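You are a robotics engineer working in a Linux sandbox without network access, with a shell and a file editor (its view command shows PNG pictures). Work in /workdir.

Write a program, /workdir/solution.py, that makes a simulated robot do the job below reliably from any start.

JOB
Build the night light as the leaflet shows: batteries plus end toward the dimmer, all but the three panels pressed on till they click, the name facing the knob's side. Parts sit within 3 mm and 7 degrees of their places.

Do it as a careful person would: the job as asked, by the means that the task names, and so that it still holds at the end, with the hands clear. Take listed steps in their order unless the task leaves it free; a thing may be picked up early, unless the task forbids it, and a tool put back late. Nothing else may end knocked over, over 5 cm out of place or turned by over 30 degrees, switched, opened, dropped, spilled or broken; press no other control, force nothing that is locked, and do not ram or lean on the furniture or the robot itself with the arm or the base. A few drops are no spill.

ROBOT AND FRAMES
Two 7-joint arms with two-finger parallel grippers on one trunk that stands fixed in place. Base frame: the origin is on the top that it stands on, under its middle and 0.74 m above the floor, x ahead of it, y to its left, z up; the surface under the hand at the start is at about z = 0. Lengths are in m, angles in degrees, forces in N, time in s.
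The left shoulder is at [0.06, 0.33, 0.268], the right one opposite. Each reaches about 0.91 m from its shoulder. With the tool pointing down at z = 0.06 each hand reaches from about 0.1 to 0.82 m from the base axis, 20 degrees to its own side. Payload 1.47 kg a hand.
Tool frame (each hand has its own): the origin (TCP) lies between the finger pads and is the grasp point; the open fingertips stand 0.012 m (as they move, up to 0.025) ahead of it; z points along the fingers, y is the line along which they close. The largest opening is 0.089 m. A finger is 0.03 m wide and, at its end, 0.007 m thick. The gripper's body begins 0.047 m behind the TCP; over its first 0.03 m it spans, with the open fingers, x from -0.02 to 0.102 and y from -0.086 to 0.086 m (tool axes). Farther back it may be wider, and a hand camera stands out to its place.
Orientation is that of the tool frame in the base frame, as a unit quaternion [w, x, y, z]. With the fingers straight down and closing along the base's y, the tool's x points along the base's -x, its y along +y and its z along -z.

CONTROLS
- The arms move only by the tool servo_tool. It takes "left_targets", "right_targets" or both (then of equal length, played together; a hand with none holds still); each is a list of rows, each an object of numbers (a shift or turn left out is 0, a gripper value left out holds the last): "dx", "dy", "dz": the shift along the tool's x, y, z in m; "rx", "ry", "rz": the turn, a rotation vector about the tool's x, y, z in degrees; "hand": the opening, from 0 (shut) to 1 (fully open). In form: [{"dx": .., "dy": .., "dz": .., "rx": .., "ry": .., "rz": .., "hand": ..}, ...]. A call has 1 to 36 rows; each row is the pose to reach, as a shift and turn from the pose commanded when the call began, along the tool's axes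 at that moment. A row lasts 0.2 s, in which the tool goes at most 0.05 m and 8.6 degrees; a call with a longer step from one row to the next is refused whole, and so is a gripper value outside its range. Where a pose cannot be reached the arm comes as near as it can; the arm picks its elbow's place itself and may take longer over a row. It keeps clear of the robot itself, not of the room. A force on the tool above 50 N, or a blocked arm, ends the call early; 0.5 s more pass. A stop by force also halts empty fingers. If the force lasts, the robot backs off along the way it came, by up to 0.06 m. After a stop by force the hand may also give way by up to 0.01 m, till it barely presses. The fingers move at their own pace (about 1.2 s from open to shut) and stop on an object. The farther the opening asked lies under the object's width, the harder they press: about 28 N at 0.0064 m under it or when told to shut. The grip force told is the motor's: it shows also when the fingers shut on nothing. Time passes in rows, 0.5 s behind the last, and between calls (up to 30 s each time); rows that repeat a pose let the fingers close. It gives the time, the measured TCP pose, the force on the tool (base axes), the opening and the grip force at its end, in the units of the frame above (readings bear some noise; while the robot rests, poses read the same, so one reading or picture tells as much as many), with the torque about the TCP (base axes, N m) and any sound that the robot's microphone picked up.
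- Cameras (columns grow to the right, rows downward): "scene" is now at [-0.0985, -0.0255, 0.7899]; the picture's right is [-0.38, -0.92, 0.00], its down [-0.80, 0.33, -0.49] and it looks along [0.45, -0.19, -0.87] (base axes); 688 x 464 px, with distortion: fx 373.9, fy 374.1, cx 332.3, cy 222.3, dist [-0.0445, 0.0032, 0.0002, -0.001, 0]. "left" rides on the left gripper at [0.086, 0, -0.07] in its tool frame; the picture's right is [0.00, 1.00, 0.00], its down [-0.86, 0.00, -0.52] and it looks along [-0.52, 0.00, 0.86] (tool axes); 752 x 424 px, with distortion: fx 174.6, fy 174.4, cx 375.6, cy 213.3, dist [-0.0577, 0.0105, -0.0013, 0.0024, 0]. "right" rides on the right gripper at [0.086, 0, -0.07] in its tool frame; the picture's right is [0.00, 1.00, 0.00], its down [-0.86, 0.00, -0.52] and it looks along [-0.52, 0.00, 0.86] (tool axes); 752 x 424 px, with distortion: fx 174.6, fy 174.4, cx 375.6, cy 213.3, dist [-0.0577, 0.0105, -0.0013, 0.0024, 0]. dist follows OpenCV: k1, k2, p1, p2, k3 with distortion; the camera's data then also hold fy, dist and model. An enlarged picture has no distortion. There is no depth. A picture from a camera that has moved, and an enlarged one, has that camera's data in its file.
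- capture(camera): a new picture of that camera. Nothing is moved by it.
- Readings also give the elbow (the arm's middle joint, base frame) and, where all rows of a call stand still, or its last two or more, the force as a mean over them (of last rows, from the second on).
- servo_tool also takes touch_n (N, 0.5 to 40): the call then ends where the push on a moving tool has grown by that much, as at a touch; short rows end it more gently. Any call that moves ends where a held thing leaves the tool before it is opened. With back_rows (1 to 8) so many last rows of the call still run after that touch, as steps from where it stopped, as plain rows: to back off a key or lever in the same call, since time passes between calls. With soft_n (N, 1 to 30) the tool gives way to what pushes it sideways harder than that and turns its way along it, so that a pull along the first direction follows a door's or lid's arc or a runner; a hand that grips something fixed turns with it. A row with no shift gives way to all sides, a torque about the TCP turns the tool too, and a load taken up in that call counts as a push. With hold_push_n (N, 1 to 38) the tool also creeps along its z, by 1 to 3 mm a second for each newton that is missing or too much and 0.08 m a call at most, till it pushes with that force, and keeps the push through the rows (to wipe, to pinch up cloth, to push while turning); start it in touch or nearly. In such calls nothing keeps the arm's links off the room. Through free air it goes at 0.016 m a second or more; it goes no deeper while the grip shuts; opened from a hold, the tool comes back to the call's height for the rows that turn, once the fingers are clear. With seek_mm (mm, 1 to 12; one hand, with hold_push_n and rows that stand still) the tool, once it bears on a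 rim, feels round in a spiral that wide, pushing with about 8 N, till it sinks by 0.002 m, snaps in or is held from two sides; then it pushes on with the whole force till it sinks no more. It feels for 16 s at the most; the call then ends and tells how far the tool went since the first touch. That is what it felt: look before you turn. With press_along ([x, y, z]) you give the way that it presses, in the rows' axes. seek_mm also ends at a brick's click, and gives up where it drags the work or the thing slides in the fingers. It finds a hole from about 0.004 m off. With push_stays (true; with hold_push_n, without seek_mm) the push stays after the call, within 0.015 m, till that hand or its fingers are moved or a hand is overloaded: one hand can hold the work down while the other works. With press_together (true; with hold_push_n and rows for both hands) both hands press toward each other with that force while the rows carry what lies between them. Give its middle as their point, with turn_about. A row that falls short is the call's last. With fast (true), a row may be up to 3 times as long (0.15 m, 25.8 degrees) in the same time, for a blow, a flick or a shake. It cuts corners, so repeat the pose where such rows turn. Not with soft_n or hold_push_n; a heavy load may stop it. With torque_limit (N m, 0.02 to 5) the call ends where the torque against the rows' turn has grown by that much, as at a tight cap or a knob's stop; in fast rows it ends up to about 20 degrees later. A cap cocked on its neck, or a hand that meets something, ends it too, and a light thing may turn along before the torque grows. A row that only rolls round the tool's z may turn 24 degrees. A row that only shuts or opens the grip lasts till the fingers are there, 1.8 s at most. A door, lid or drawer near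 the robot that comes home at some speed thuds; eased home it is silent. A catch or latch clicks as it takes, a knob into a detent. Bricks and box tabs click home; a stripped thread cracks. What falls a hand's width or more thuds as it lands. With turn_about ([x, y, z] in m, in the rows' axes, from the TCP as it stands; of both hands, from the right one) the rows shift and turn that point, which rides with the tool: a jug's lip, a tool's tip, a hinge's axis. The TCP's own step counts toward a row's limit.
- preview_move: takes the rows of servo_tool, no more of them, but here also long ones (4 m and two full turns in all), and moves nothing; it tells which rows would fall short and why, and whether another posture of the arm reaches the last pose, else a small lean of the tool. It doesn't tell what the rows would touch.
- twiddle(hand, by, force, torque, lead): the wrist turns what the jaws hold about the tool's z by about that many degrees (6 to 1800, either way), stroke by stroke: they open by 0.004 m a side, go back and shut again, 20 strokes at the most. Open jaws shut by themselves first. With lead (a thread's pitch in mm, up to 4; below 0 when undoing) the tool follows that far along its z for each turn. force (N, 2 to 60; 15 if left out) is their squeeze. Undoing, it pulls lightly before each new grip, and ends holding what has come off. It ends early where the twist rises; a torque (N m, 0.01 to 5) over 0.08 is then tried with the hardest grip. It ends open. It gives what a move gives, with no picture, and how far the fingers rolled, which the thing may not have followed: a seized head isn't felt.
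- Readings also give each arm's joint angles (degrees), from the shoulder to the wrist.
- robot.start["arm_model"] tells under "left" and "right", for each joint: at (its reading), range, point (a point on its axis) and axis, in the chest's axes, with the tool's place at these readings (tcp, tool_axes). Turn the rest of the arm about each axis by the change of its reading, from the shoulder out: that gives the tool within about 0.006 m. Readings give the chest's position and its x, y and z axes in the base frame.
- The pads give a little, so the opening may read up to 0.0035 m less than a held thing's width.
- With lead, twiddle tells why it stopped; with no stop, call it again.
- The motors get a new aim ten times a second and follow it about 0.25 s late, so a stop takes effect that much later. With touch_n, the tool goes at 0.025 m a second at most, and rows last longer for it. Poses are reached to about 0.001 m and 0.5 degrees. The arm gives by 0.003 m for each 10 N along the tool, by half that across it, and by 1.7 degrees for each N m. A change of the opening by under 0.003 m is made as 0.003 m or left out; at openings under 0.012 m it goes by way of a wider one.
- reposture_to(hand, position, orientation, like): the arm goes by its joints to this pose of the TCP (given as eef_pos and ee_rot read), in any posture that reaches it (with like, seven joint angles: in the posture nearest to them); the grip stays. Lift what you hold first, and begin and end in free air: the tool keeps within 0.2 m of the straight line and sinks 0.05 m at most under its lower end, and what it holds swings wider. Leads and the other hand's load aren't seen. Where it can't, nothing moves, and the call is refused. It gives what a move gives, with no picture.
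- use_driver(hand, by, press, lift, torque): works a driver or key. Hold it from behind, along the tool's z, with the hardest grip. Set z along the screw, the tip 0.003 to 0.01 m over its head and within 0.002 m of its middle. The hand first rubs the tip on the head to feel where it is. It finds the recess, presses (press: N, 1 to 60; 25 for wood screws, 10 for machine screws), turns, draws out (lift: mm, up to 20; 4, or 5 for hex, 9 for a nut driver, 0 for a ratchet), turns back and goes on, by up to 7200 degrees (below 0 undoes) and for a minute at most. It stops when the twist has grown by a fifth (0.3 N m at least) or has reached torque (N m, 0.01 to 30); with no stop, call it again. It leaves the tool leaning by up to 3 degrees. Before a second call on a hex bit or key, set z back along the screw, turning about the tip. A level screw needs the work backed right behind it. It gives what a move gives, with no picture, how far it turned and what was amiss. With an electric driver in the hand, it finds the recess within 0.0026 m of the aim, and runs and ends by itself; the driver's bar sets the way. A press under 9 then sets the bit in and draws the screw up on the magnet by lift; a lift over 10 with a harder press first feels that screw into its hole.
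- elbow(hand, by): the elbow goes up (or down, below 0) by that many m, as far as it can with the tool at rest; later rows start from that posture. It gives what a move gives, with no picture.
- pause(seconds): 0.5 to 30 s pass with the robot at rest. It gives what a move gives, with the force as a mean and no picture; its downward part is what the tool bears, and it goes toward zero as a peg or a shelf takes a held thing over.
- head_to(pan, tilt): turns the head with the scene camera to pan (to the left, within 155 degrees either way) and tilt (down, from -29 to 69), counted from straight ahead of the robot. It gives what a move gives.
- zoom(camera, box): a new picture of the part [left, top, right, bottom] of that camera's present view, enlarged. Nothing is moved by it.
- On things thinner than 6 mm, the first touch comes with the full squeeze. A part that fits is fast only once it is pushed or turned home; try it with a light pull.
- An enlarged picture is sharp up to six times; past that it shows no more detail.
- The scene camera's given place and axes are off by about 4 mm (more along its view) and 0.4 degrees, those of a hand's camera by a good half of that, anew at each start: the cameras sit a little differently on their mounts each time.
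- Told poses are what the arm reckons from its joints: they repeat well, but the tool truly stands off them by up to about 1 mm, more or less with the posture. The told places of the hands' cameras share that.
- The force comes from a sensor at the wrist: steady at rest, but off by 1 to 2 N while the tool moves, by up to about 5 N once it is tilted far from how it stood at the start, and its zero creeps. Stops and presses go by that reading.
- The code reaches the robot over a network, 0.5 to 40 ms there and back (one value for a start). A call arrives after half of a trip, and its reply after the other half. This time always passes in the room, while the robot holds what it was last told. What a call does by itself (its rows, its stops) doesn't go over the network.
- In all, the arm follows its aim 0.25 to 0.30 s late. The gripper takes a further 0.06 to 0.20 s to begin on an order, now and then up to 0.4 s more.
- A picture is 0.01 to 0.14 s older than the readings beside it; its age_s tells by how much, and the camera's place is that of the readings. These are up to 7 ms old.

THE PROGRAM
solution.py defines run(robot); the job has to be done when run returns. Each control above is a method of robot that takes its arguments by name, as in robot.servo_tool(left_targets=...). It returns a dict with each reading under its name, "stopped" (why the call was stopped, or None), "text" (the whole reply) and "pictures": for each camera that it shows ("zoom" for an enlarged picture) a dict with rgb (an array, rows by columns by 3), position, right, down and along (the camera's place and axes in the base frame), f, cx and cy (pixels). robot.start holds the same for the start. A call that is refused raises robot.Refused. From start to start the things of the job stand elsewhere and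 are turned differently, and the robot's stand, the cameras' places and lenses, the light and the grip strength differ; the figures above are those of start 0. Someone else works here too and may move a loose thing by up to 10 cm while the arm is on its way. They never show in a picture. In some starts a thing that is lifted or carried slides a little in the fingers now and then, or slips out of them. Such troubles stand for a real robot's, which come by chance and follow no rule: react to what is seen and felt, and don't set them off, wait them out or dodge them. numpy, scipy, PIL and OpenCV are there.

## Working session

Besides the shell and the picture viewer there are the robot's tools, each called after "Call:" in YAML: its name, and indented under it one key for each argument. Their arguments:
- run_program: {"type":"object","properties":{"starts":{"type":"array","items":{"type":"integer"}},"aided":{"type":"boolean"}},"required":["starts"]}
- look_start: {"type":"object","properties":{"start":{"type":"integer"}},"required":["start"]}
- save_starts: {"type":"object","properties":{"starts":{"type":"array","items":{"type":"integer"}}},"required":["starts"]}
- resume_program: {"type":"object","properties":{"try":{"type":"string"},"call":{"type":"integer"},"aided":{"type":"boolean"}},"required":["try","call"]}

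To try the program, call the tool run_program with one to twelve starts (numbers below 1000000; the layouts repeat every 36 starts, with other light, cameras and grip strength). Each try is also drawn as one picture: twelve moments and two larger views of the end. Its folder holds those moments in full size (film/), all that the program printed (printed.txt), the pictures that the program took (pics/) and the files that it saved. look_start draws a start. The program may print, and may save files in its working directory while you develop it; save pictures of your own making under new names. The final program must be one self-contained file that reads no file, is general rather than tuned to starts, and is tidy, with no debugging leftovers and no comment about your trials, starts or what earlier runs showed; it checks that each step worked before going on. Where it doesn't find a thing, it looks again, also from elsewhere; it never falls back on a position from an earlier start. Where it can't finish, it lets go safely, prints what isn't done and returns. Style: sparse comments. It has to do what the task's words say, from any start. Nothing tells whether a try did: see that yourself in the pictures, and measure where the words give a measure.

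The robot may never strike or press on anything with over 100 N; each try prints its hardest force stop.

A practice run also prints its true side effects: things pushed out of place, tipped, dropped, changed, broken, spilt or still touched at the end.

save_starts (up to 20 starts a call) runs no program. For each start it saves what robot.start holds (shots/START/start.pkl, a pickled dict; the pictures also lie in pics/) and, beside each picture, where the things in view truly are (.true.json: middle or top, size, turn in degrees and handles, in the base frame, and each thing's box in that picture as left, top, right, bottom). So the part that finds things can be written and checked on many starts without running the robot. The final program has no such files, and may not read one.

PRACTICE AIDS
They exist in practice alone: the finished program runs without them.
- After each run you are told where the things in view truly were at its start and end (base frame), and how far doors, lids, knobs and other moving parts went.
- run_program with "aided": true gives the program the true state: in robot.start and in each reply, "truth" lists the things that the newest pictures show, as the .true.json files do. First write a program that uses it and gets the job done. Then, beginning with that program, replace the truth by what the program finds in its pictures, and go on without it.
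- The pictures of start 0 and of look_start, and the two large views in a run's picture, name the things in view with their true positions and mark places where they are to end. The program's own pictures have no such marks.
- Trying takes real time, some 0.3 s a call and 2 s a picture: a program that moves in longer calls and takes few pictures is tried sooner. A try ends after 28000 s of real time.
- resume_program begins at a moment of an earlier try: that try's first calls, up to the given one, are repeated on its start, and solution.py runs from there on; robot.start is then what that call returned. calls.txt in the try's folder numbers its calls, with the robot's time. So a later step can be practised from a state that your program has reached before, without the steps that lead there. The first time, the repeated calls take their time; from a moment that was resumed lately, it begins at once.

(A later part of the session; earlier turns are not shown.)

```bash
cd /workdir; cat src/i_plans.py src/j_finder.py
```

```text
# ---------------------------------------------------------------- choosing grasps

# In mm: width between the pads, openings to come and to let go with, height of the fingertips on the part,
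# how far over its seat it first meets the night light, and how far at most it rests if it went in right.
Handling = namedtuple("Handling", "width entry release tips meets rests")
HANDLING = {
    **dict.fromkeys(CELLS, Handling(14, 26, 20, 4, 9.5, 8)), "strip": Handling(14, 28, 19, 7.7, 5.5, 3.4),
    "cover": Handling(58, 76, 70, 18, 5, 2.9), "knob": Handling(21, 36, 29, 4, 7, 5.3),
    "star": Handling(4, 20, 14, 51, 12, 7), "name": Handling(4, 20, 14, 78, 12, 7), "moon": Handling(4, 20, 14, 52, 12, 7),
}
# In mm: how high up a fallen panel is taken by its edges, and its width there.
EDGE_HOLDS = {"star": (44, 28), "moon": (59, 45.7), "name": (78, 71.4)}
Grasp = namedtuple("Grasp", "cost pose width entry release")
Put = namedtuple("Put", "merit column twin")
Plan = namedtuple("Plan", "merit grasp column")


def top_grasps(name):
    part = HANDLING[name]
    offsets = {"strip": (0, 25, -25, 50, -50), "cover": (0, 30, -30, 60, -60)}.get(name, (0,))
    tilts = (0,) if name in CELLS else (0, 15, -15, 30, -30)
    rolls = (0, 12, -12, 24, -24) if name in CELLS else (0,)
    yaws = range(0, 360, 30) if name == "knob" else (0, 180)
    for offset, yaw, tilt, roll in itertools.product(offsets, yaws, tilts, rolls):
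        tips = part.tips + (13 * np.sin(np.radians(abs(tilt))) if name in ("strip", "knob") else 0)
        axis = 7 if name in CELLS else tips
        pivot = pointing_down((offset * MM, 0, axis * MM), yaw) @ frame(rotation=turn("y", tilt) @ turn("x", roll))
        cost = (abs(offset) / 15 + abs(tilt) / (2 if name == "strip" else 5) + abs(roll) / 4) * MM
        yield Grasp(cost, pivot @ frame((0, 0, (axis - tips) * MM - tip_lead(part.width * MM))), *np.multiply(part[:3], MM))


def corner_grasps(name, pose):
    """Slanted grasps across a fallen part's x, by the fingers' corners, so that a quarter turn stands it up."""
    up = 1 if pose[2, 1] > 0 else -1
    tilts = (45, 35, 55, 135, 125) if name == "knob" else (45, 35, 55, 70, 90)
    yaws = range(0, 360, 45) if name == "knob" and pose[2, 2] < -0.9 else (0,)
    for tilt, camera_side, yaw in itertools.product(tilts, (1, -1), yaws):
        if name == "knob":
            reach = 1 + 29 * np.sin(np.radians(tilt))
            depth, height, width = 10.3, reach if tilt < 90 else 17 - reach, 21.3
        else:
            depth, (height, width) = 2.2, EDGE_HOLDS[name]
        spin = turn("x", -up * tilt) @ turn("z", -90 * up * camera_side) @ DOWN
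        corner = (14.3 * MM * (-camera_side if tilt <= 90 else camera_side), 0, tip_lead(width * MM) - 0.9 * MM)
        tool = flat(0, 0, 0, yaw) @ frame(np.array([0, -up * depth, height]) * MM, spin) @ frame(np.negative(corner))
        yield Grasp(abs(tilt % 90.1 - 45) / 8 * MM, tool, *np.array([width, width + 12, width + 7]) * MM)


def grasps(name, pose):
    """Ways to hold a part that lies like that, cheapest first. Their poses are the tool's in the part's frame."""
    toppled = pose[2, 2] < 0.8 and name in GAUGED
    return sorted(corner_grasps(name, pose) if toppled else top_grasps(name), key=lambda grasp: grasp.cost)


def twins(name, pose):
    """The poses in which a part looks and works the same."""
    if name in CELLS:
        return [pose @ LYING @ flat(0, 0, 0, roll) @ inv(LYING) for roll in range(-24, 25, 12)]
    return [pose @ flat(0, 0, 0, yaw) for yaw in range(0, 360, {"knob": 30, "strip": 180}.get(name, 360))]


def climb(name, pose):
    """How far a part has to be raised from there to travel."""
    return max(TRAVEL_HEIGHT - corners_of(name, pose)[:, 2].min(), 0.04)


def best_of(options):
    return max(filter(None, options), key=lambda option: option[0], default=None)


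class Planner:
    def __init__(self, room):
        self.room = room

    def column(self, name, pose, hand, grasp, opening, touching):
        tool = pose @ grasp.pose
        if tool[2, 2] > -0.5:
            return None
        with self.room.without(name):
            return self.room.column(hand, tool, climb(name, pose), opening, (name, inv(grasp.pose)), touching)

    def to_pick(self, name, pose, hand, grasp):
        touching = self.room.built if self.room.lies_over(pose, "base") and pose[2, 2] > 0.8 else [holder_of(name, pose)]
        return self.column(name, pose, hand, grasp, grasp.entry, touching)

    def to_put(self, name, pose, hand, grasp):
        """The best column for putting the part there with level jaws, and the twin pose that goes with it.
        A panel held by its edges may go in either way round; the name is then turned afterwards."""
        under, options = [thing for thing in self.room.built if thing != "knob"], []
        turned = [pose @ flat(0, 0, 0, 180)] if name in PANELS and grasp.width > 0.01 and pose[2, 2] > 0.9 else []
        for twin in twins(name, pose) + turned:
            column = abs((twin @ grasp.pose)[2, 1]) < 0.1 and self.column(name, twin, hand, grasp, grasp.release, under)
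            detour = 0.012 * (name == "name" and twin[:3, 1] @ pose[:3, 1] < 0)
            options.append(column and Put(column.merit - detour, column, inv(pose) @ twin))
        return best_of(options)

    def to_carry(self, name, start, goal):
        best = None
        for grasp in grasps(name, start):
            if best and best.merit > ENOUGH_ROOM - 0.005 - grasp.cost:
                break
            for hand in HANDS:
                pick = self.to_pick(name, start, hand, grasp)
                put = pick and (not best or pick.merit - grasp.cost > best.merit) and self.to_put(name, goal, hand, grasp)
                best = best_of([best, put and Plan(min(pick.merit, put.merit) - grasp.cost, grasp, pick)])
        return best

    def free_places(self, name, pose):
        """Free places on the table for a part that is now turned like pose, the roomiest first."""
        flat_down = tipped(90 if pose[2, 1] > 0 else -90, 2)
        rests = [flat_down] if name in PANELS else [np.eye(4), tipped(90, 11)] if name == "knob" else [np.eye(4)]
        balls = balls_round(name)
        for rest in rests:
            places = np.array([flat(x, y, 0, yaw) @ rest for x in np.arange(0.2, 0.46, 0.04)
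                               for y in np.arange(-0.42, 0.3, 0.04) for yaw in range(0, 360, 30)])
            with self.room.without(name):
                gaps = box_gaps(np.array([apply(place, balls[:, :3]) for place in places]), balls[:, 3], self.room.boxes())
            merits = np.minimum(gaps, 0.06) - 0.05 * np.linalg.norm(places[:, :2, 3] - (0.3, 0), axis=1)
            yield from (places[i] for i in np.argsort(-merits)[:280:7] if gaps[i] > 0.015)

    def stopovers(self, name, pose):
        """Free places from which the part can be carried to its seat."""
        return (place for place in self.free_places(name, pose) if self.to_carry(name, place, self.room.seat(name)))

    def to_fetch(self, name):
        """A plan to carry the part to its seat, or else to a stopover."""
        start = self.room.poses[name]
        goals = itertools.chain([self.room.seat(name)], self.stopovers(name, start))
        return next(filter(None, (self.to_carry(name, start, goal) for goal in goals)), None)

    def to_press(self, name):
        """A plan for pressing on the part's top with the shut fingertips."""
        top, seat, best = 2 * BULK[name][0][1][2], self.room.seat(name), None
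        for roll in (0, 12, -12, 24, -24):
            cost = abs(roll) / 3 * MM
            if best and best.merit > ENOUGH_ROOM - 0.005 - cost:
                break
            for yaw, hand in itertools.product(range(0, 360, 30 if name in ("knob", "cover") else 180), HANDS):
                edge = pointing_down((0, 0, top), yaw) @ frame(rotation=turn("x", roll))
                tool = edge @ frame((0, -0.006 * np.sign(roll), -tip_lead(0)))
                column = self.room.column(hand, seat @ tool, climb(name, seat) - top, 0.0, touching=self.room.built)
                best = best_of([best, column and Plan(column.merit - cost, Grasp(cost, tool, 0, 0, 0), column)])
        return best


# ---------------------------------------------------------------- keeping track of the things

ALL_ROUND = range(0, 360, 5)
LOOSE = spread((8, 8, 8), (10, 10, 10))


def area_round(pose, reach):
    return pose[0, 3] - reach, pose[0, 3] + reach, pose[1, 3] - reach, pose[1, 3] + reach


def levelled(pose, z):
    return flat(*pose[:2, 3], z, yaw_of(pose))


def settled(name, pose):
    """The pose without a round part's spin, and put on the table, board or stand if it is nearly there."""
    if name in CELLS:
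        along, middle = pose[:3, 0], apply(pose, LYING[:3, 3])
        across = unit(np.cross(UP, along))
        pose = frame(middle, np.c_[along, across, np.cross(along, across)]) @ frame(-LYING[:3, 3])
    elif name == "knob" and lean_of(pose) > 20:
        across = unit(np.cross(UP, pose[:3, 2]))
        pose = frame(pose[:3, 3], np.c_[across, np.cross(pose[:3, 2], across), pose[:3, 2]])
    for rest in STANDING[name]:
        if pose[2, 2] > np.cos(np.radians(4)) and abs(pose[2, 3] - rest[2, 3]) < 2.5 * MM:
            return levelled(pose, rest[2, 3])
    return pose


def turned_round(name, pose):
    middle = np.mean([point for _, point, weight in MARKS[name] if weight > 0], 0)
    return pose @ flat(2 * middle[0], 0, 0, 180)


def colours_on(views, pose, points):
    return np.vstack([view.colours_at(apply(pose, np.array(points) * MM)) for view in views])


def shows_print(views, pose):
    """Whether the side of the name panel that these views see bears the name."""
    blue = colours_on(views, pose @ UPRIGHT, on_face(itertools.product(range(-26, 27), range(24, 56))))[:, 2]
    return len(blue) < 300 or np.percentile(blue, 8) < 0.72 * np.percentile(blue, 75)


def plus_sign(views, pose):
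    """How red the reddest spots are where a battery in this pose has its plus signs."""
    points = [(x, y, 7 + z) for x in np.arange(12, 23.1, 0.5) for y, z in circle(0, 0, 7, 25, 10, 160)]
    red, green, blue = colours_on(views, pose, points).T
    redness = np.minimum(red - green, red - 2 * green + blue) / (red + green + blue + 30)
    return np.percentile(redness, 93) if len(redness) > 100 else 0.05


def guesses(views, name, area, rests, yaws):
    """Rough poses of a thing that lies in area in one of those ways."""
    if name == "knob":
        spots = sorted(specks(views, area), key=lambda option: -option[0])[:20 if len(rests) == 1 else 4]
        return [spot @ flat(0, 0, 0, yaw) @ rest @ frame((0, 0, -4 * MM * lies))
                for _, spot in spots for rest in rests for lies in [lean_of(rest) > 20]
                for yaw in range(0, 360, 30 if lies else 360)]
    found = [option for rest in rests for option in candidates(views, name, area, rest, yaws)]
    return [pose for merit, pose in sorted(found, key=lambda option: -option[0])[:4 * len(rests[:3])] if merit > 0.25]


class Finder:
    """Notes in the room where things are. Those in missing have to be looked for; those in upset may lie any way."""
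    GOOD = 0.68

    def __init__(self, eyes):
        self.eyes, self.body, self.room = eyes, eyes.body, eyes.room
        self.missing, self.upset, self.mistakes = set(), set(), []

    def lose(self, name):
        self.missing.add(name)
        if name not in self.room.built:
            self.upset.add(name)

    def riders(self, name):
        return self.room.riders(name) if name == self.room.anchor else []

    def around(self, pose, without):
        """The solids and poses of the other things nearby, held or not."""
        poses = dict(self.room.poses)
        poses.update({load[0]: self.body.tool[hand] @ load[1] for hand, load in self.room.load.items() if load})
        return [(SOLIDS[name], at) for name, at in poses.items()
                if name not in without and np.linalg.norm(at[:3, 3] - pose[:3, 3]) < 0.3]

    def fit(self, views, name, guess, freedom, reaches):
        solids = SOLIDS[name] + [solid.moved(inv(SEATS[name]) @ SEATS[rider], edges=rider == "strip" and rider in self.room.done)
                                 for rider in self.riders(name) for solid in SOLIDS[rider]]
        return fit_pose(views, solids, guess, freedom, reaches, self.around(guess, [name, *self.riders(name)]))

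    def recognise(self, views, name, starts):
        """The pose near one of starts in which the thing best fits these views, or None."""
        rough, options = views[0].rough, []
        twin = [pose for rest, pose in self.room.poses.items() if rest != name and SOLIDS[rest] is SOLIDS[name]]
        taken = twin + [pose for thing, pose in self.mistakes if thing == name and rough]
        # A thing's size tells how far off it is, which makes up for a camera that sits too high or too low.
        height = 4 * (BULK[name][0][1][0] > 0.04) if rough else 1.2 * (name != "knob")
        level = spread((6, 6, height + 0.05), (0.1, 0.1, 8))
        for start in starts:
            firm = name in self.room.built or stands(name, start)
            fit = self.fit(views, name, start, level if firm else LOOSE, (8, 5, 3, 1.5, 1))
            pose = levelled(fit.pose, start[2, 3]) if firm else settled(name, fit.pose)
            if name in CELLS and plus_sign(views, pose) < plus_sign(views, turned_round(name, pose)):
                continue
            sunk = corners_of(name, pose)[:, 2].min() < (-0.015 if rough else -0.006)
            sunk |= name in CELLS and pose[2, 3] < MM and self.room.lies_over(pose, "board")
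            if (fit.score > self.GOOD - 0.15 * (rough and name in self.upset) and fit.count >= 12 and not sunk
                    and all(gap_between(pose, place)[0] > 0.013 for place in taken)):
                options.append((fit.score * fit.count ** 0.1 + 0.05 * firm, pose, fit))
        log('   recognise', name, len(starts), sorted({f'{o[2].score:.2f}/{o[2].count}/z{o[1][2, 3] * 1e3:.0f}/t{np.degrees(np.arccos(min(1, o[1][2, 2]))):.0f}' for o in options})[::-1][:5], level=2)
        return self.facing(views, name, best_of(options)[1]) if options else None

    def facing(self, views, name, pose):
        """A panel's pose with its front toward -y; only the name tells its sides apart."""
        if name not in PANELS:
            return pose
        sight = unit(apply(inv(pose), views[0].eye) - 0.04 * UP)[1]
        agreement = self.room.poses[name][:3, 1] @ pose[:3, 1] if name in self.room.poses else 0.0
        if abs(agreement) > 0.8 and (name != "name" or abs(sight) < 0.45):
            right = agreement > 0
        else:
            right = (sight < 0) == (name != "name" or shows_print(views, pose))
        return pose if right else pose @ flat(0, 0, 0, 180)

    def find(self, views, name, area, yaws=ALL_ROUND, also=()):
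        rests = STANDING[name]
        if name in self.room.built and name in self.room.poses:
            rests, yaws = [frame(SEATS[name][2, 3] * UP)], yaw_of(self.room.poses[name]) + np.arange(-40, 41, 4)
        elif name in self.upset:
            rests, yaws, also = rests + FALLEN[name], ALL_ROUND, [*also, self.room.seat(name)]
        starts = guesses(views, name, area, rests, yaws)
        if name in CELLS or name == "base" and name not in self.room.poses or name == "cover" and name not in self.room.built:
            starts += [turned_round(name, start) for start in starts]
        return self.recognise(views, name, [*starts, *also])

    def take_stock(self, views):
        """Notes those of the missing things that these views show."""
        def hide(thing):
            for view in views:
                view.hide_solids(SOLIDS[thing], self.room.poses[thing])

        hide("leaflet")
        for name in [name for name in THINGS if name in self.missing]:
            pose = None
            if name == "knob" and name not in self.upset:
                for known in self.room.poses:
                    hide(known)
            if name in PANELS and name not in self.upset and "stand" in self.room.poses:
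                stand = self.room.poses["stand"]
                pose = self.find(views, name, area_round(stand, 0.14), [yaw_of(stand)])
            pose = self.find(views, name, WORK_AREA) if pose is None else pose
            if pose is not None:
                self.room.note(name, pose)
                self.missing.remove(name)
                report('stock', self, name)

    def spot(self, hand, name):
        """Finds the thing under the hand, and returns the view. If it has moved far, notes where to and raises."""
        last = self.room.poses[name]
        for reach, yaws in ((0.025, yaw_of(last) + np.arange(-8, 9, 4)), (0.13, ALL_ROUND)):
            view = self.eyes.zoom_on(hand, corners_of(name, last, np.array([reach, reach, reach if name in self.upset else 0.005])))
            pose = self.find([view], name, area_round(last, reach + 0.03 * (name in self.upset)), yaws, [last])
            if pose is not None:
                if name == "strip" or name == "knob" and lean_of(pose) < 20:
                    pose = min(twins(name, pose), key=lambda twin: gap_between(twin, last)[1])
                self.room.note(name, pose)
                report('spot', self, name)
                shift, spin = gap_between(last, pose)
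                if shift > 0.025 or spin > 10 + 10 * (name == "knob"):
                    raise Trouble(f"the {name} lies differently")
                return view
        self.mistakes.append((name, last))
        self.lose(name)
        raise Trouble(f"the {name} is not where it was")

    def measure(self, views, name, freedom, reaches=(4, 2.5, 1.5, 0.8)):
        fit = self.fit(views, name, self.room.poses[name], freedom, reaches)
        log('   measure', name, round(fit.score, 2), fit.count, untwist(inv(self.room.poses[name]) @ fit.pose) * [1e3, 1e3, 1e3, 57.3, 57.3, 57.3])
        if fit.score < self.GOOD or fit.count < 12:
            raise Trouble(f"the {name} is not seen well from near")
        return fit.pose

    def measure_anchor(self, view, mm, degrees):
        """The base's shadow would mislead about its height, so that is taken as known."""
        anchor = self.room.anchor
        pose = self.measure([view], anchor, spread((mm, mm, 0.15 if anchor == "base" else 0.7), (0.2, 0.2, degrees)))
        self.room.note(anchor, levelled(pose, SEATS[anchor][2, 3]))

    def measure_lying(self, views, name):
        """Notes where a loose thing lies from two views, which also tell if it lies at another height."""
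        upright = stands(name, self.room.poses[name])
        if name != "knob" or not upright or name in self.upset:
            freedom = spread((4, 4, 4), (0.3, 0.3, 3)) if upright and name not in self.upset else LOOSE / 2
            self.room.note(name, settled(name, self.measure(views, name, freedom, (6, 4, 2, 1))))
        if stands(name, self.room.poses[name]):
            height, spin = (0.1, 0.01) if name == "knob" else (1.5, 3)
            pose = self.measure(views, name, spread((3, 3, height), (0.3, 0.3, spin)), (4, 2, 1))
            self.room.note(name, levelled(pose, self.room.poses[name][2, 3]))

    def measure_load(self, hand, view=None):
        """Finds how the part lies between the fingers, and whether it has slid."""
        (name, load), tool = self.room.load[hand], self.body.tool[hand]
        view = view or self.eyes.zoom_on(hand, corners_of(name, tool @ load, 0.01))
        solids = [solid.moved(load, solid.kind != KIND["hole"]) for solid in SOLIDS[name]]
        others = self.around(tool, [name])
        # Too little shows of a panel or the knob to tell how they have slid; that is felt instead.
        along = 0.05 if name in GAUGED else 1.5
        fit = fit_pose([view], solids, tool, spread((along, 0.25, 0.15), (0.4, along, 0.4)), (3, 1.5, 0.8), others)
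        for drop in () if name in GAUGED else (0, 4, 7, 10):
            slid = fit_pose([view], solids, raised(tool, -drop * MM), spread((0.7, 0.25, 1), (0.4, 3, 0.4)), (5, 3, 1.5, 0.8), others)
            if slid.score > fit.score + 0.12 and slid.count > fit.count:
                fit = slid
        log('   load', name, f'{fit.score:.2f}/{fit.count} {untwist(inv(tool) @ fit.pose) * [1e3, 1e3, 1e3, 57.3, 57.3, 57.3]}')
        if fit.score > 0.5 and fit.count >= 8:
            self.room.load[hand] = name, inv(tool) @ fit.pose @ load
        report('load', self, name, hand)

    def confirm(self, hand, name):
        """Sees that the part is in its seat."""
        self.spot(hand, self.room.anchor)
        if name != self.room.anchor:
            seat = self.room.seat(name)
            view = self.eyes.zoom_on(hand, corners_of(name, seat, 0.008))
            guess = raised(seat, 0.0 if name in PANELS else 0.6 * HANDLING[name].rests * MM)
            fit = self.fit([view], name, guess, spread((2, 2, 1.5), (2, 2, 2)), (4, 2.5, 1.5, 0.8))
            log('   confirm', name, round(fit.score, 2), fit.count, untwist(inv(seat) @ fit.pose) * [1e3, 1e3, 1e3, 57.3, 57.3, 57.3])
            if fit.score < 0.5:
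                self.room.built.remove(name)
                self.lose(name)
                raise Trouble(f"the {name} is not in its seat")
```

```bash
cd /workdir; cat src/k_job.py
```

```text
# ---------------------------------------------------------------- the job

GIVE = 0.5 * MM
# Where a hand may look from: x, y toward its own side, and the way that its camera faces.
VANTAGES = ((0.3, 0.56, 180), (0.3, 0.08, 180), (0.3, 0.4, 0), (0.28, 0.05, 0), (0.36, 0.3, 180))
# In mm along and across the base: where a part is tried, one after the other.
NUDGES = sorted(itertools.product(1.2 * np.arange(-4, 5), (0, -0.8, 0.8, -1.6, 1.6)), key=lambda xy: abs(xy[0]) + 1.2 * abs(xy[1]) ** 2)


class Job:
    def __init__(self, robot):
        self.body = Body(robot)
        self.room, self.eyes = self.body.room, Eyes(self.body)
        self.finder, self.planner = Finder(self.eyes), Planner(self.room)
        self.hand = self.column = self.grasp = self.origin = None
        self.clicks = self.tries = 0

    # ---- getting about

    def park(self, hand, *also):
        balls = np.vstack([self.room.standing(other(hand)), *also])
        self.body.travel(hand, self.room.rest_for(hand, balls)[0])

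    def go(self, column):
        """Takes a hand to the top of its column, with the other arm out of the way."""
        hand, partner = column.hand, other(column.hand)
        rest, gap = self.room.rest_for(partner, np.vstack([column.balls, self.room.standing(hand)]))
        if gap < LEAST_ROOM or self.room.way(partner, rest) is None:
            rest = self.room.rest_for(partner, column.balls)[0]
            self.park(hand, self.room.swept(partner, rest, self.room.opening[partner], self.room.load[partner]))
        self.body.travel(partner, rest)
        self.body.travel(hand, column.posture)
        self.column = column

    def guarded(self, hand, target):
        if self.body.slide(hand, target, touch=7):
            raise Trouble(f"the {hand} hand met something")

    def step_aside(self, hand, reaches, low=0.0):
        """Moves sideways for a better view, where the hand can also go lower; returns the step and that depth."""
        tool = self.body.tool[hand]
        for depth, reach in itertools.product((low, low / 2, 0) if low else (0,), reaches):
            steps = [side * reach * unit(tool[:3, 1] * (1, 1, 0)) for side in (-1, 1)]
            gaps = [self.room.straight(hand, frame(step) @ tool, frame(step - depth * UP) @ tool) for step in steps]
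            if max(gaps) > LEAST_ROOM:
                step = steps[np.argmax(gaps)]
                self.guarded(hand, frame(step) @ tool)
                return step, depth
        return np.zeros(3), 0.0

    def rise(self, hand):
        """Straight up to the travel height, and clear of what stands near."""
        lowest = np.min(self.room.standing(hand)[len(self.room.arms[hand].ball_link):] @ (0, 0, 1, -1))
        tops = [corners_of(name, pose)[:, 2].max() + 0.02 for name, pose in self.room.poses.items()
                if name in PANELS and np.linalg.norm((pose - self.body.tool[hand])[:2, 3]) < 0.09]
        height = max([TRAVEL_HEIGHT, *tops]) - lowest
        if height > 0.008:
            self.body.nudge(hand, height * UP)

    def bear_down(self, hand, aim, force, depth, till_click=False):
        """Lowers the tool in steps, by depth at most, till it pushes with force, and eases off again.
        Returns how far over aim it got, or None if it met nothing."""
        start, zero, clicks = self.body.tool[hand][2, 3], self.body.force[hand], self.body.clicks
        # The arm gives askew, so a straight push has to be aimed a little toward its shoulder.
        inward = unit((self.room.arms[hand].shoulder - self.body.tool[hand][:3, 3]) * (1, 1, 0))
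        foot = self.room.load[hand][1][:, 3] if self.room.load[hand] else (0, 0, 0, 1)
        strain, felt = np.zeros(3), np.zeros(3)
        for _ in range(50):
            if felt[2] < 2:
                step, strain = -2.2 * MM * UP, np.zeros(3)
            else:
                step = min(force + 1.5 - felt[2], 7) * GIVE * (0.4 * inward - UP)
            if np.linalg.norm(felt) < 1.3:
                step[:2] += 0.7 * (aim - self.body.tool[hand])[:2] @ foot
            elif np.linalg.norm(felt[:2]) > 1.2:
                step[:2] += GIVE / 2 * felt[:2]
            self.body.nudge(hand, step)
            strain, felt = strain + step, self.body.force[hand] - zero
            log('     down', np.round((self.body.tool[hand] - aim)[:3, 3] @ levelled(aim, 0)[:3, :3] * 1e3, 1), np.round(felt @ levelled(aim, 0)[:3, :3], 1), self.body.clicks, level=1.5)
            if felt[2] >= force or start - self.body.tool[hand][2, 3] > depth or till_click and self.body.clicks > clicks:
                break
        height = self.body.tool[hand][2, 3] - aim[2, 3]
        log('   rests at', round(height * 1e3, 1), round(felt[2], 1))
        if felt[2] > 2:
            self.body.nudge(hand, -strain * min(1, felt[2] * GIVE / -strain[2]), step=0.006)
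        return height if felt[2] > 2 else None

    # ---- finding

    def survey(self):
        views = [self.eyes.view(camera, picture) for camera, picture in self.eyes.lens.items()]
        self.room.poses["table"] = find_table(views)
        self.room.poses["leaflet"] = candidates(views, "leaflet", (0.25, 0.85, -0.6, 0.6), yaws=range(-150, -25, 2))[0][1]
        self.finder.missing.update(THINGS)

    def search(self, needed):
        """Looks for what is missing with the scene camera, then with the hands' cameras."""
        free = [hand for hand in HANDS if not self.room.load[hand]]
        for hand in HANDS:
            self.park(hand)
        for hand in free:
            self.body.grip(hand, FULL_OPENING)
            if hand not in self.eyes.calibrated:
                self.eyes.calibrate(hand)
        self.finder.take_stock(self.eyes.overview())
        for (x, y, yaw), hand in itertools.product(VANTAGES, reversed(free)):
            if not self.finder.missing & {"base", *ORDER}:
                break
            tool = pointing_down((x, y * np.sign(self.room.arms[hand].shoulder[1]), 0.27), yaw)
            column = self.room.column(hand, tool, 0, FULL_OPENING)
            if column:
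                self.go(column)
                ground = apply(tool, list(itertools.product((-0.25, 0.12), (-0.25, 0.25), [0.27])))
                self.finder.take_stock([self.eyes.zoom_on(hand, ground)])
        for name in self.finder.missing & {*ORDER}:
            self.finder.lose(name)
        if self.finder.missing & needed:
            raise Trouble(f"the {min(self.finder.missing & needed)} is not found")

    def look_round(self, middle):
        """Views of a place from up to three sides."""
        views = []
        for side in (0, 120, 240):
            hands = sorted(HANDS, key=lambda hand: hand != (self.column and self.column.hand))
            tools = [pointing_down(middle + turn("z", yaw) @ (-back, 0, 0.17), yaw)
                     for back in (0.05, 0.14) for yaw in (side, side + 35, side - 35)]
            columns = (self.room.column(hand, tool, 0, FULL_OPENING) for hand in hands for tool in tools)
            column = next(filter(None, columns), None)
            if column:
                self.go(column)
                self.body.grip(column.hand, FULL_OPENING)
                views.append(self.eyes.zoom_on(column.hand, middle + np.vstack([np.eye(3), -np.eye(3)]) * (0.11, 0.11, 0.06)))
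        return views

    # ---- handling

    def holds(self):
        return max(self.grasp.width - 4 * MM, 1.5 * MM) < self.room.opening[self.hand] < self.grasp.width + 2.5 * MM

    def held(self):
        """The grasp as it is now."""
        return self.grasp._replace(pose=inv(self.room.load[self.hand][1]))

    def pick(self, name):
        plan = self.planner.to_fetch(name)
        if not plan:
            raise Trouble(f"no hand can take the {name}")
        hand, grasp, poses = plan.column.hand, plan.grasp, self.room.poses
        log('plan', name, hand, round(plan.merit * 1e3, 1), grasp.pose[:3, 3] * 1e3, round(lean_of(grasp.pose)))
        self.hand, self.grasp = hand, grasp
        self.go(plan.column)
        if hand not in self.eyes.calibrated:
            self.body.grip(hand, FULL_OPENING)
            self.eyes.calibrate(hand)
        self.body.grip(hand, grasp.entry)
        if name in GAUGED or not stands(name, poses[name]):
            self.step_aside(hand, (0.085, 0.06))
        views = [self.finder.spot(hand, name)]
        pose = self.room.poses[name]
        self.guarded(hand, raised(pose @ grasp.pose, climb(name, pose)))
        tips = np.min(apply(pose @ grasp.pose, finger_balls(grasp.entry)[:, :3])[:, 2]) - 0.004
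        self.guarded(hand, raised(pose @ grasp.pose, corners_of(name, pose)[:, 2].max() + 0.018 - tips))
        views.append(self.eyes.zoom_on(hand, corners_of(name, pose, 0.008)))
        self.finder.measure_lying(views, name)
        report('near', self, name)
        pose = self.room.poses[name]
        for height in (0.008, 0.003, 0.0):
            self.guarded(hand, raised(pose @ grasp.pose, height))
        self.body.grip(hand, 0)
        log('   grip', self.room.opening[hand])
        if not self.holds():
            self.body.grip(hand, grasp.entry)
            raise Trouble(f"the fingers missed the {name}")
        slack = untwist(inv(self.body.tool[hand]) @ pose @ grasp.pose) * (1, 0, 1, 0, 1, 0)
        self.room.load[hand] = name, twist(slack) @ inv(grasp.pose)
        self.origin, self.tries = self.room.poses.pop(name), 0
        self.body.nudge(hand, 0.016 * UP, step=0.008)
        self.rise(hand)

    def let_go(self, pose):
        hand = self.hand
        self.room.poses[self.room.load[hand][0]], self.room.load[hand] = pose, None
        self.body.grip(hand, self.grasp.release)
        self.body.shift(hand, frame((0, 0, -0.012)), step=0.006)

    def set_down(self, places):
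        """Sets the part on the first of places that it can be brought to."""
        name, hand = self.room.load[self.hand][0], self.hand
        for place in places:
            put = self.planner.to_put(name, place, hand, self.held())
            if put:
                target = place @ put.twin @ self.held().pose
                self.go(put.column)
                self.guarded(hand, raised(target, 0.014))
                self.bear_down(hand, target, 3, 0.018)
                self.let_go(settled(name, place @ put.twin))
                return self.rise(hand)
        raise Trouble(f"the {name} can be set down nowhere")

    def look_close(self, name):
        hand, anchor, seat = self.hand, self.room.anchor, self.room.seat(name)
        points = np.vstack([corners_of(anchor, self.room.poses[anchor], 0.004),
                            corners_of(name, self.body.tool[hand] @ self.room.load[hand][1], 0.004)])
        reach = 0.1 if name in ("cover", "strip") else 0.055
        view = self.eyes.zoom_on(hand, apply(seat, np.clip(apply(inv(seat), points), (-reach, -1, -1), (reach, 1, 1))))
        self.finder.measure_load(hand, view)
        self.finder.measure_anchor(view, 1.5, 0.3)
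        report('close', self, anchor)

    def gauge(self, name, target):
        """Feels how low the part hangs in the fingers by setting it on the cover beside its seat."""
        hand, seat = self.hand, self.room.seat(name)
        beside = (-0.03, 0, -0.001) if name == "knob" else (0, 0.008, 0.012)
        aim = frame(seat[:3, :3] @ beside) @ target
        self.guarded(hand, raised(aim, 0.018))
        lower = self.bear_down(hand, aim, 2.5, 0.024)
        if lower is None:
            raise Trouble(f"the {name} has not met the cover")
        tool = self.body.tool[hand]
        self.room.load[hand] = name, inv(tool) @ raised(tool @ self.room.load[hand][1], -lower)
        self.body.nudge(hand, 0.014 * UP)

    def insert(self, name, target, over, nudges):
        """Lowers the part from so far over its seat, trying round about where it meets a rim. True if it went in."""
        hand, part, self.clicks = self.hand, HANDLING[name], self.body.clicks
        for nudge in nudges:
            aim = frame(self.room.seat(name)[:3, :2] @ nudge * MM) @ target
            self.guarded(hand, raised(aim, over))
            height = self.bear_down(hand, aim, 6, over + 0.004)
            if height is None:
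                break
            if height < part.rests * MM or self.body.clicks > self.clicks:
                return True
            over = max(height, part.meets * MM) + 0.005
            self.body.nudge(hand, (over + 0.003 - height) * UP)
        return False

    def place(self, name):
        """One try at bringing the held part into its seat."""
        hand, part = self.hand, HANDLING[name]
        self.finder.measure_load(hand)
        put = self.planner.to_put(name, self.room.seat(name), hand, self.held())
        if not put or self.tries >= 2 and name not in PANELS:
            return self.set_down(self.planner.stopovers(name, self.origin))

        def target(height=0.0):
            return raised(self.room.seat(name) @ put.twin @ self.held().pose, height)

        self.go(put.column)
        step, near = np.zeros(3), (part.meets + 24) * MM
        if name == "cover":
            step, depth = self.step_aside(hand, (0.105, 0.085), TRAVEL_HEIGHT - 0.064)
            near = climb(name, self.room.seat(name)) - depth
        self.finder.measure_anchor(self.finder.spot(hand, self.room.anchor), 2, 1)
        self.tries += 1
        self.guarded(hand, frame(step) @ target(near))
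        self.look_close(name)
        if not self.holds():
            raise Trouble(f"the {name} has left the fingers")
        if name in GAUGED:
            self.gauge(name, target())
        over = near if name == "cover" else (part.meets + 11) * MM
        if not self.insert(name, target(), over, NUDGES[:33 if name in PANELS and self.tries > 1 else 11]):
            raise Trouble(f"the {name} has not gone in")
        self.let_go(self.room.seat(name) @ put.twin)
        if name != "name" or put.twin[1, 1] > 0:
            self.room.built.append(name)
        self.tries = 0
        self.rise(hand)

    def press(self, name):
        """Presses the part home with the shut fingertips."""
        plan, rests = self.planner.to_press(name), HANDLING[name].rests * MM
        if not plan:
            raise Trouble(f"no hand reaches the {name} to press it")
        hand = plan.column.hand
        self.go(plan.column)
        self.finder.confirm(hand, name)
        self.body.grip(hand, 0)
        aim = self.room.seat(name) @ plan.grasp.pose
        for height in (0.012, 0.003):
            self.guarded(hand, raised(aim, rests + height))
        height = self.bear_down(hand, aim, 46, rests + 0.0065, till_click=True)
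        self.body.nudge(hand, 0.01 * UP)
        self.rise(hand)
        self.tries += 1
        if self.body.clicks == self.clicks:
            if self.tries < 2:
                raise Trouble(f"the {name} has not clicked")
            if height is None or height > 2 * MM:
                self.room.built.remove(name)
                self.finder.lose(name)
                raise Trouble(f"the {name} sits askew")
            print(f"The {name} is pressed fully down, but no click was heard.")

    def advance(self, name):
        """Takes the next step with this part."""
        needed = {self.room.anchor, name}
        if self.finder.missing & needed:
            self.search(needed)
        elif any(self.room.load.values()):
            self.place(name)
        elif name not in self.room.built:
            self.pick(name)
        else:
            if name in PANELS:
                self.finder.confirm(self.hand, name)
            elif self.body.clicks == self.clicks:
                self.press(name)
            self.room.done.append(name)

    def recover(self):
        """Notes whether the load is gone, and takes the hands up."""
        self.body.call("pause", seconds=1.5)
        if any(self.room.load.values()) and not self.holds():
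            self.finder.lose(self.room.load[self.hand][0])
            self.room.load[self.hand] = None
        for hand in HANDS:
            with contextlib.suppress(Trouble):
                self.rise(hand)

    def give_up(self):
        """Sets down what is held: on a free place, else where it came from, else where the hand is."""
        for _ in range(3):
            if not any(self.room.load.values()):
                return
            name, load = self.room.load[self.hand]
            try:
                self.set_down(itertools.chain(self.planner.free_places(name, self.origin), [self.origin]))
            except Trouble:
                self.recover()
        if any(self.room.load.values()):
            self.body.nudge(self.hand, -self.body.tool[self.hand][2, 3] * UP, step=0.005, touch=4)
            self.let_go(self.body.tool[self.hand] @ load)
            self.rise(self.hand)

    def rethink(self, name):
        """Has the work looked for afresh, and the last posture avoided."""
        self.finder.missing.update({name} & set(self.room.poses) - set(self.room.built), [self.room.anchor])
        if self.column:
            self.room.barred[self.column.hand].append(self.column.posture)

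    def fit_in(self, name):
        troubles = []
        for _ in range(36):
            try:
                self.advance(name)
                if name in self.room.done:
                    return True
            except Trouble as trouble:
                troubles.append(str(trouble))
                print(f"Trouble: {trouble}.")
                self.recover()
                if troubles.count(str(trouble)) >= 5:
                    break
                if troubles.count(str(trouble)) >= 2:
                    self.rethink(name)
        self.give_up()
        return False

    def build(self):
        self.survey()
        for name in ORDER:
            if not self.fit_in(name) and name not in PANELS:
                return


def run(robot):
    job = Job(robot)
    try:
        job.build()
    finally:
        with contextlib.suppress(Trouble):
            job.give_up()
        for hand in HANDS * 2:
            with contextlib.suppress(Trouble):
                job.park(hand)
        undone = [name for name in ORDER if name not in job.room.done]
        print(f"Not done: {', '.join(undone)}." if undone else "The night light is built.")
```

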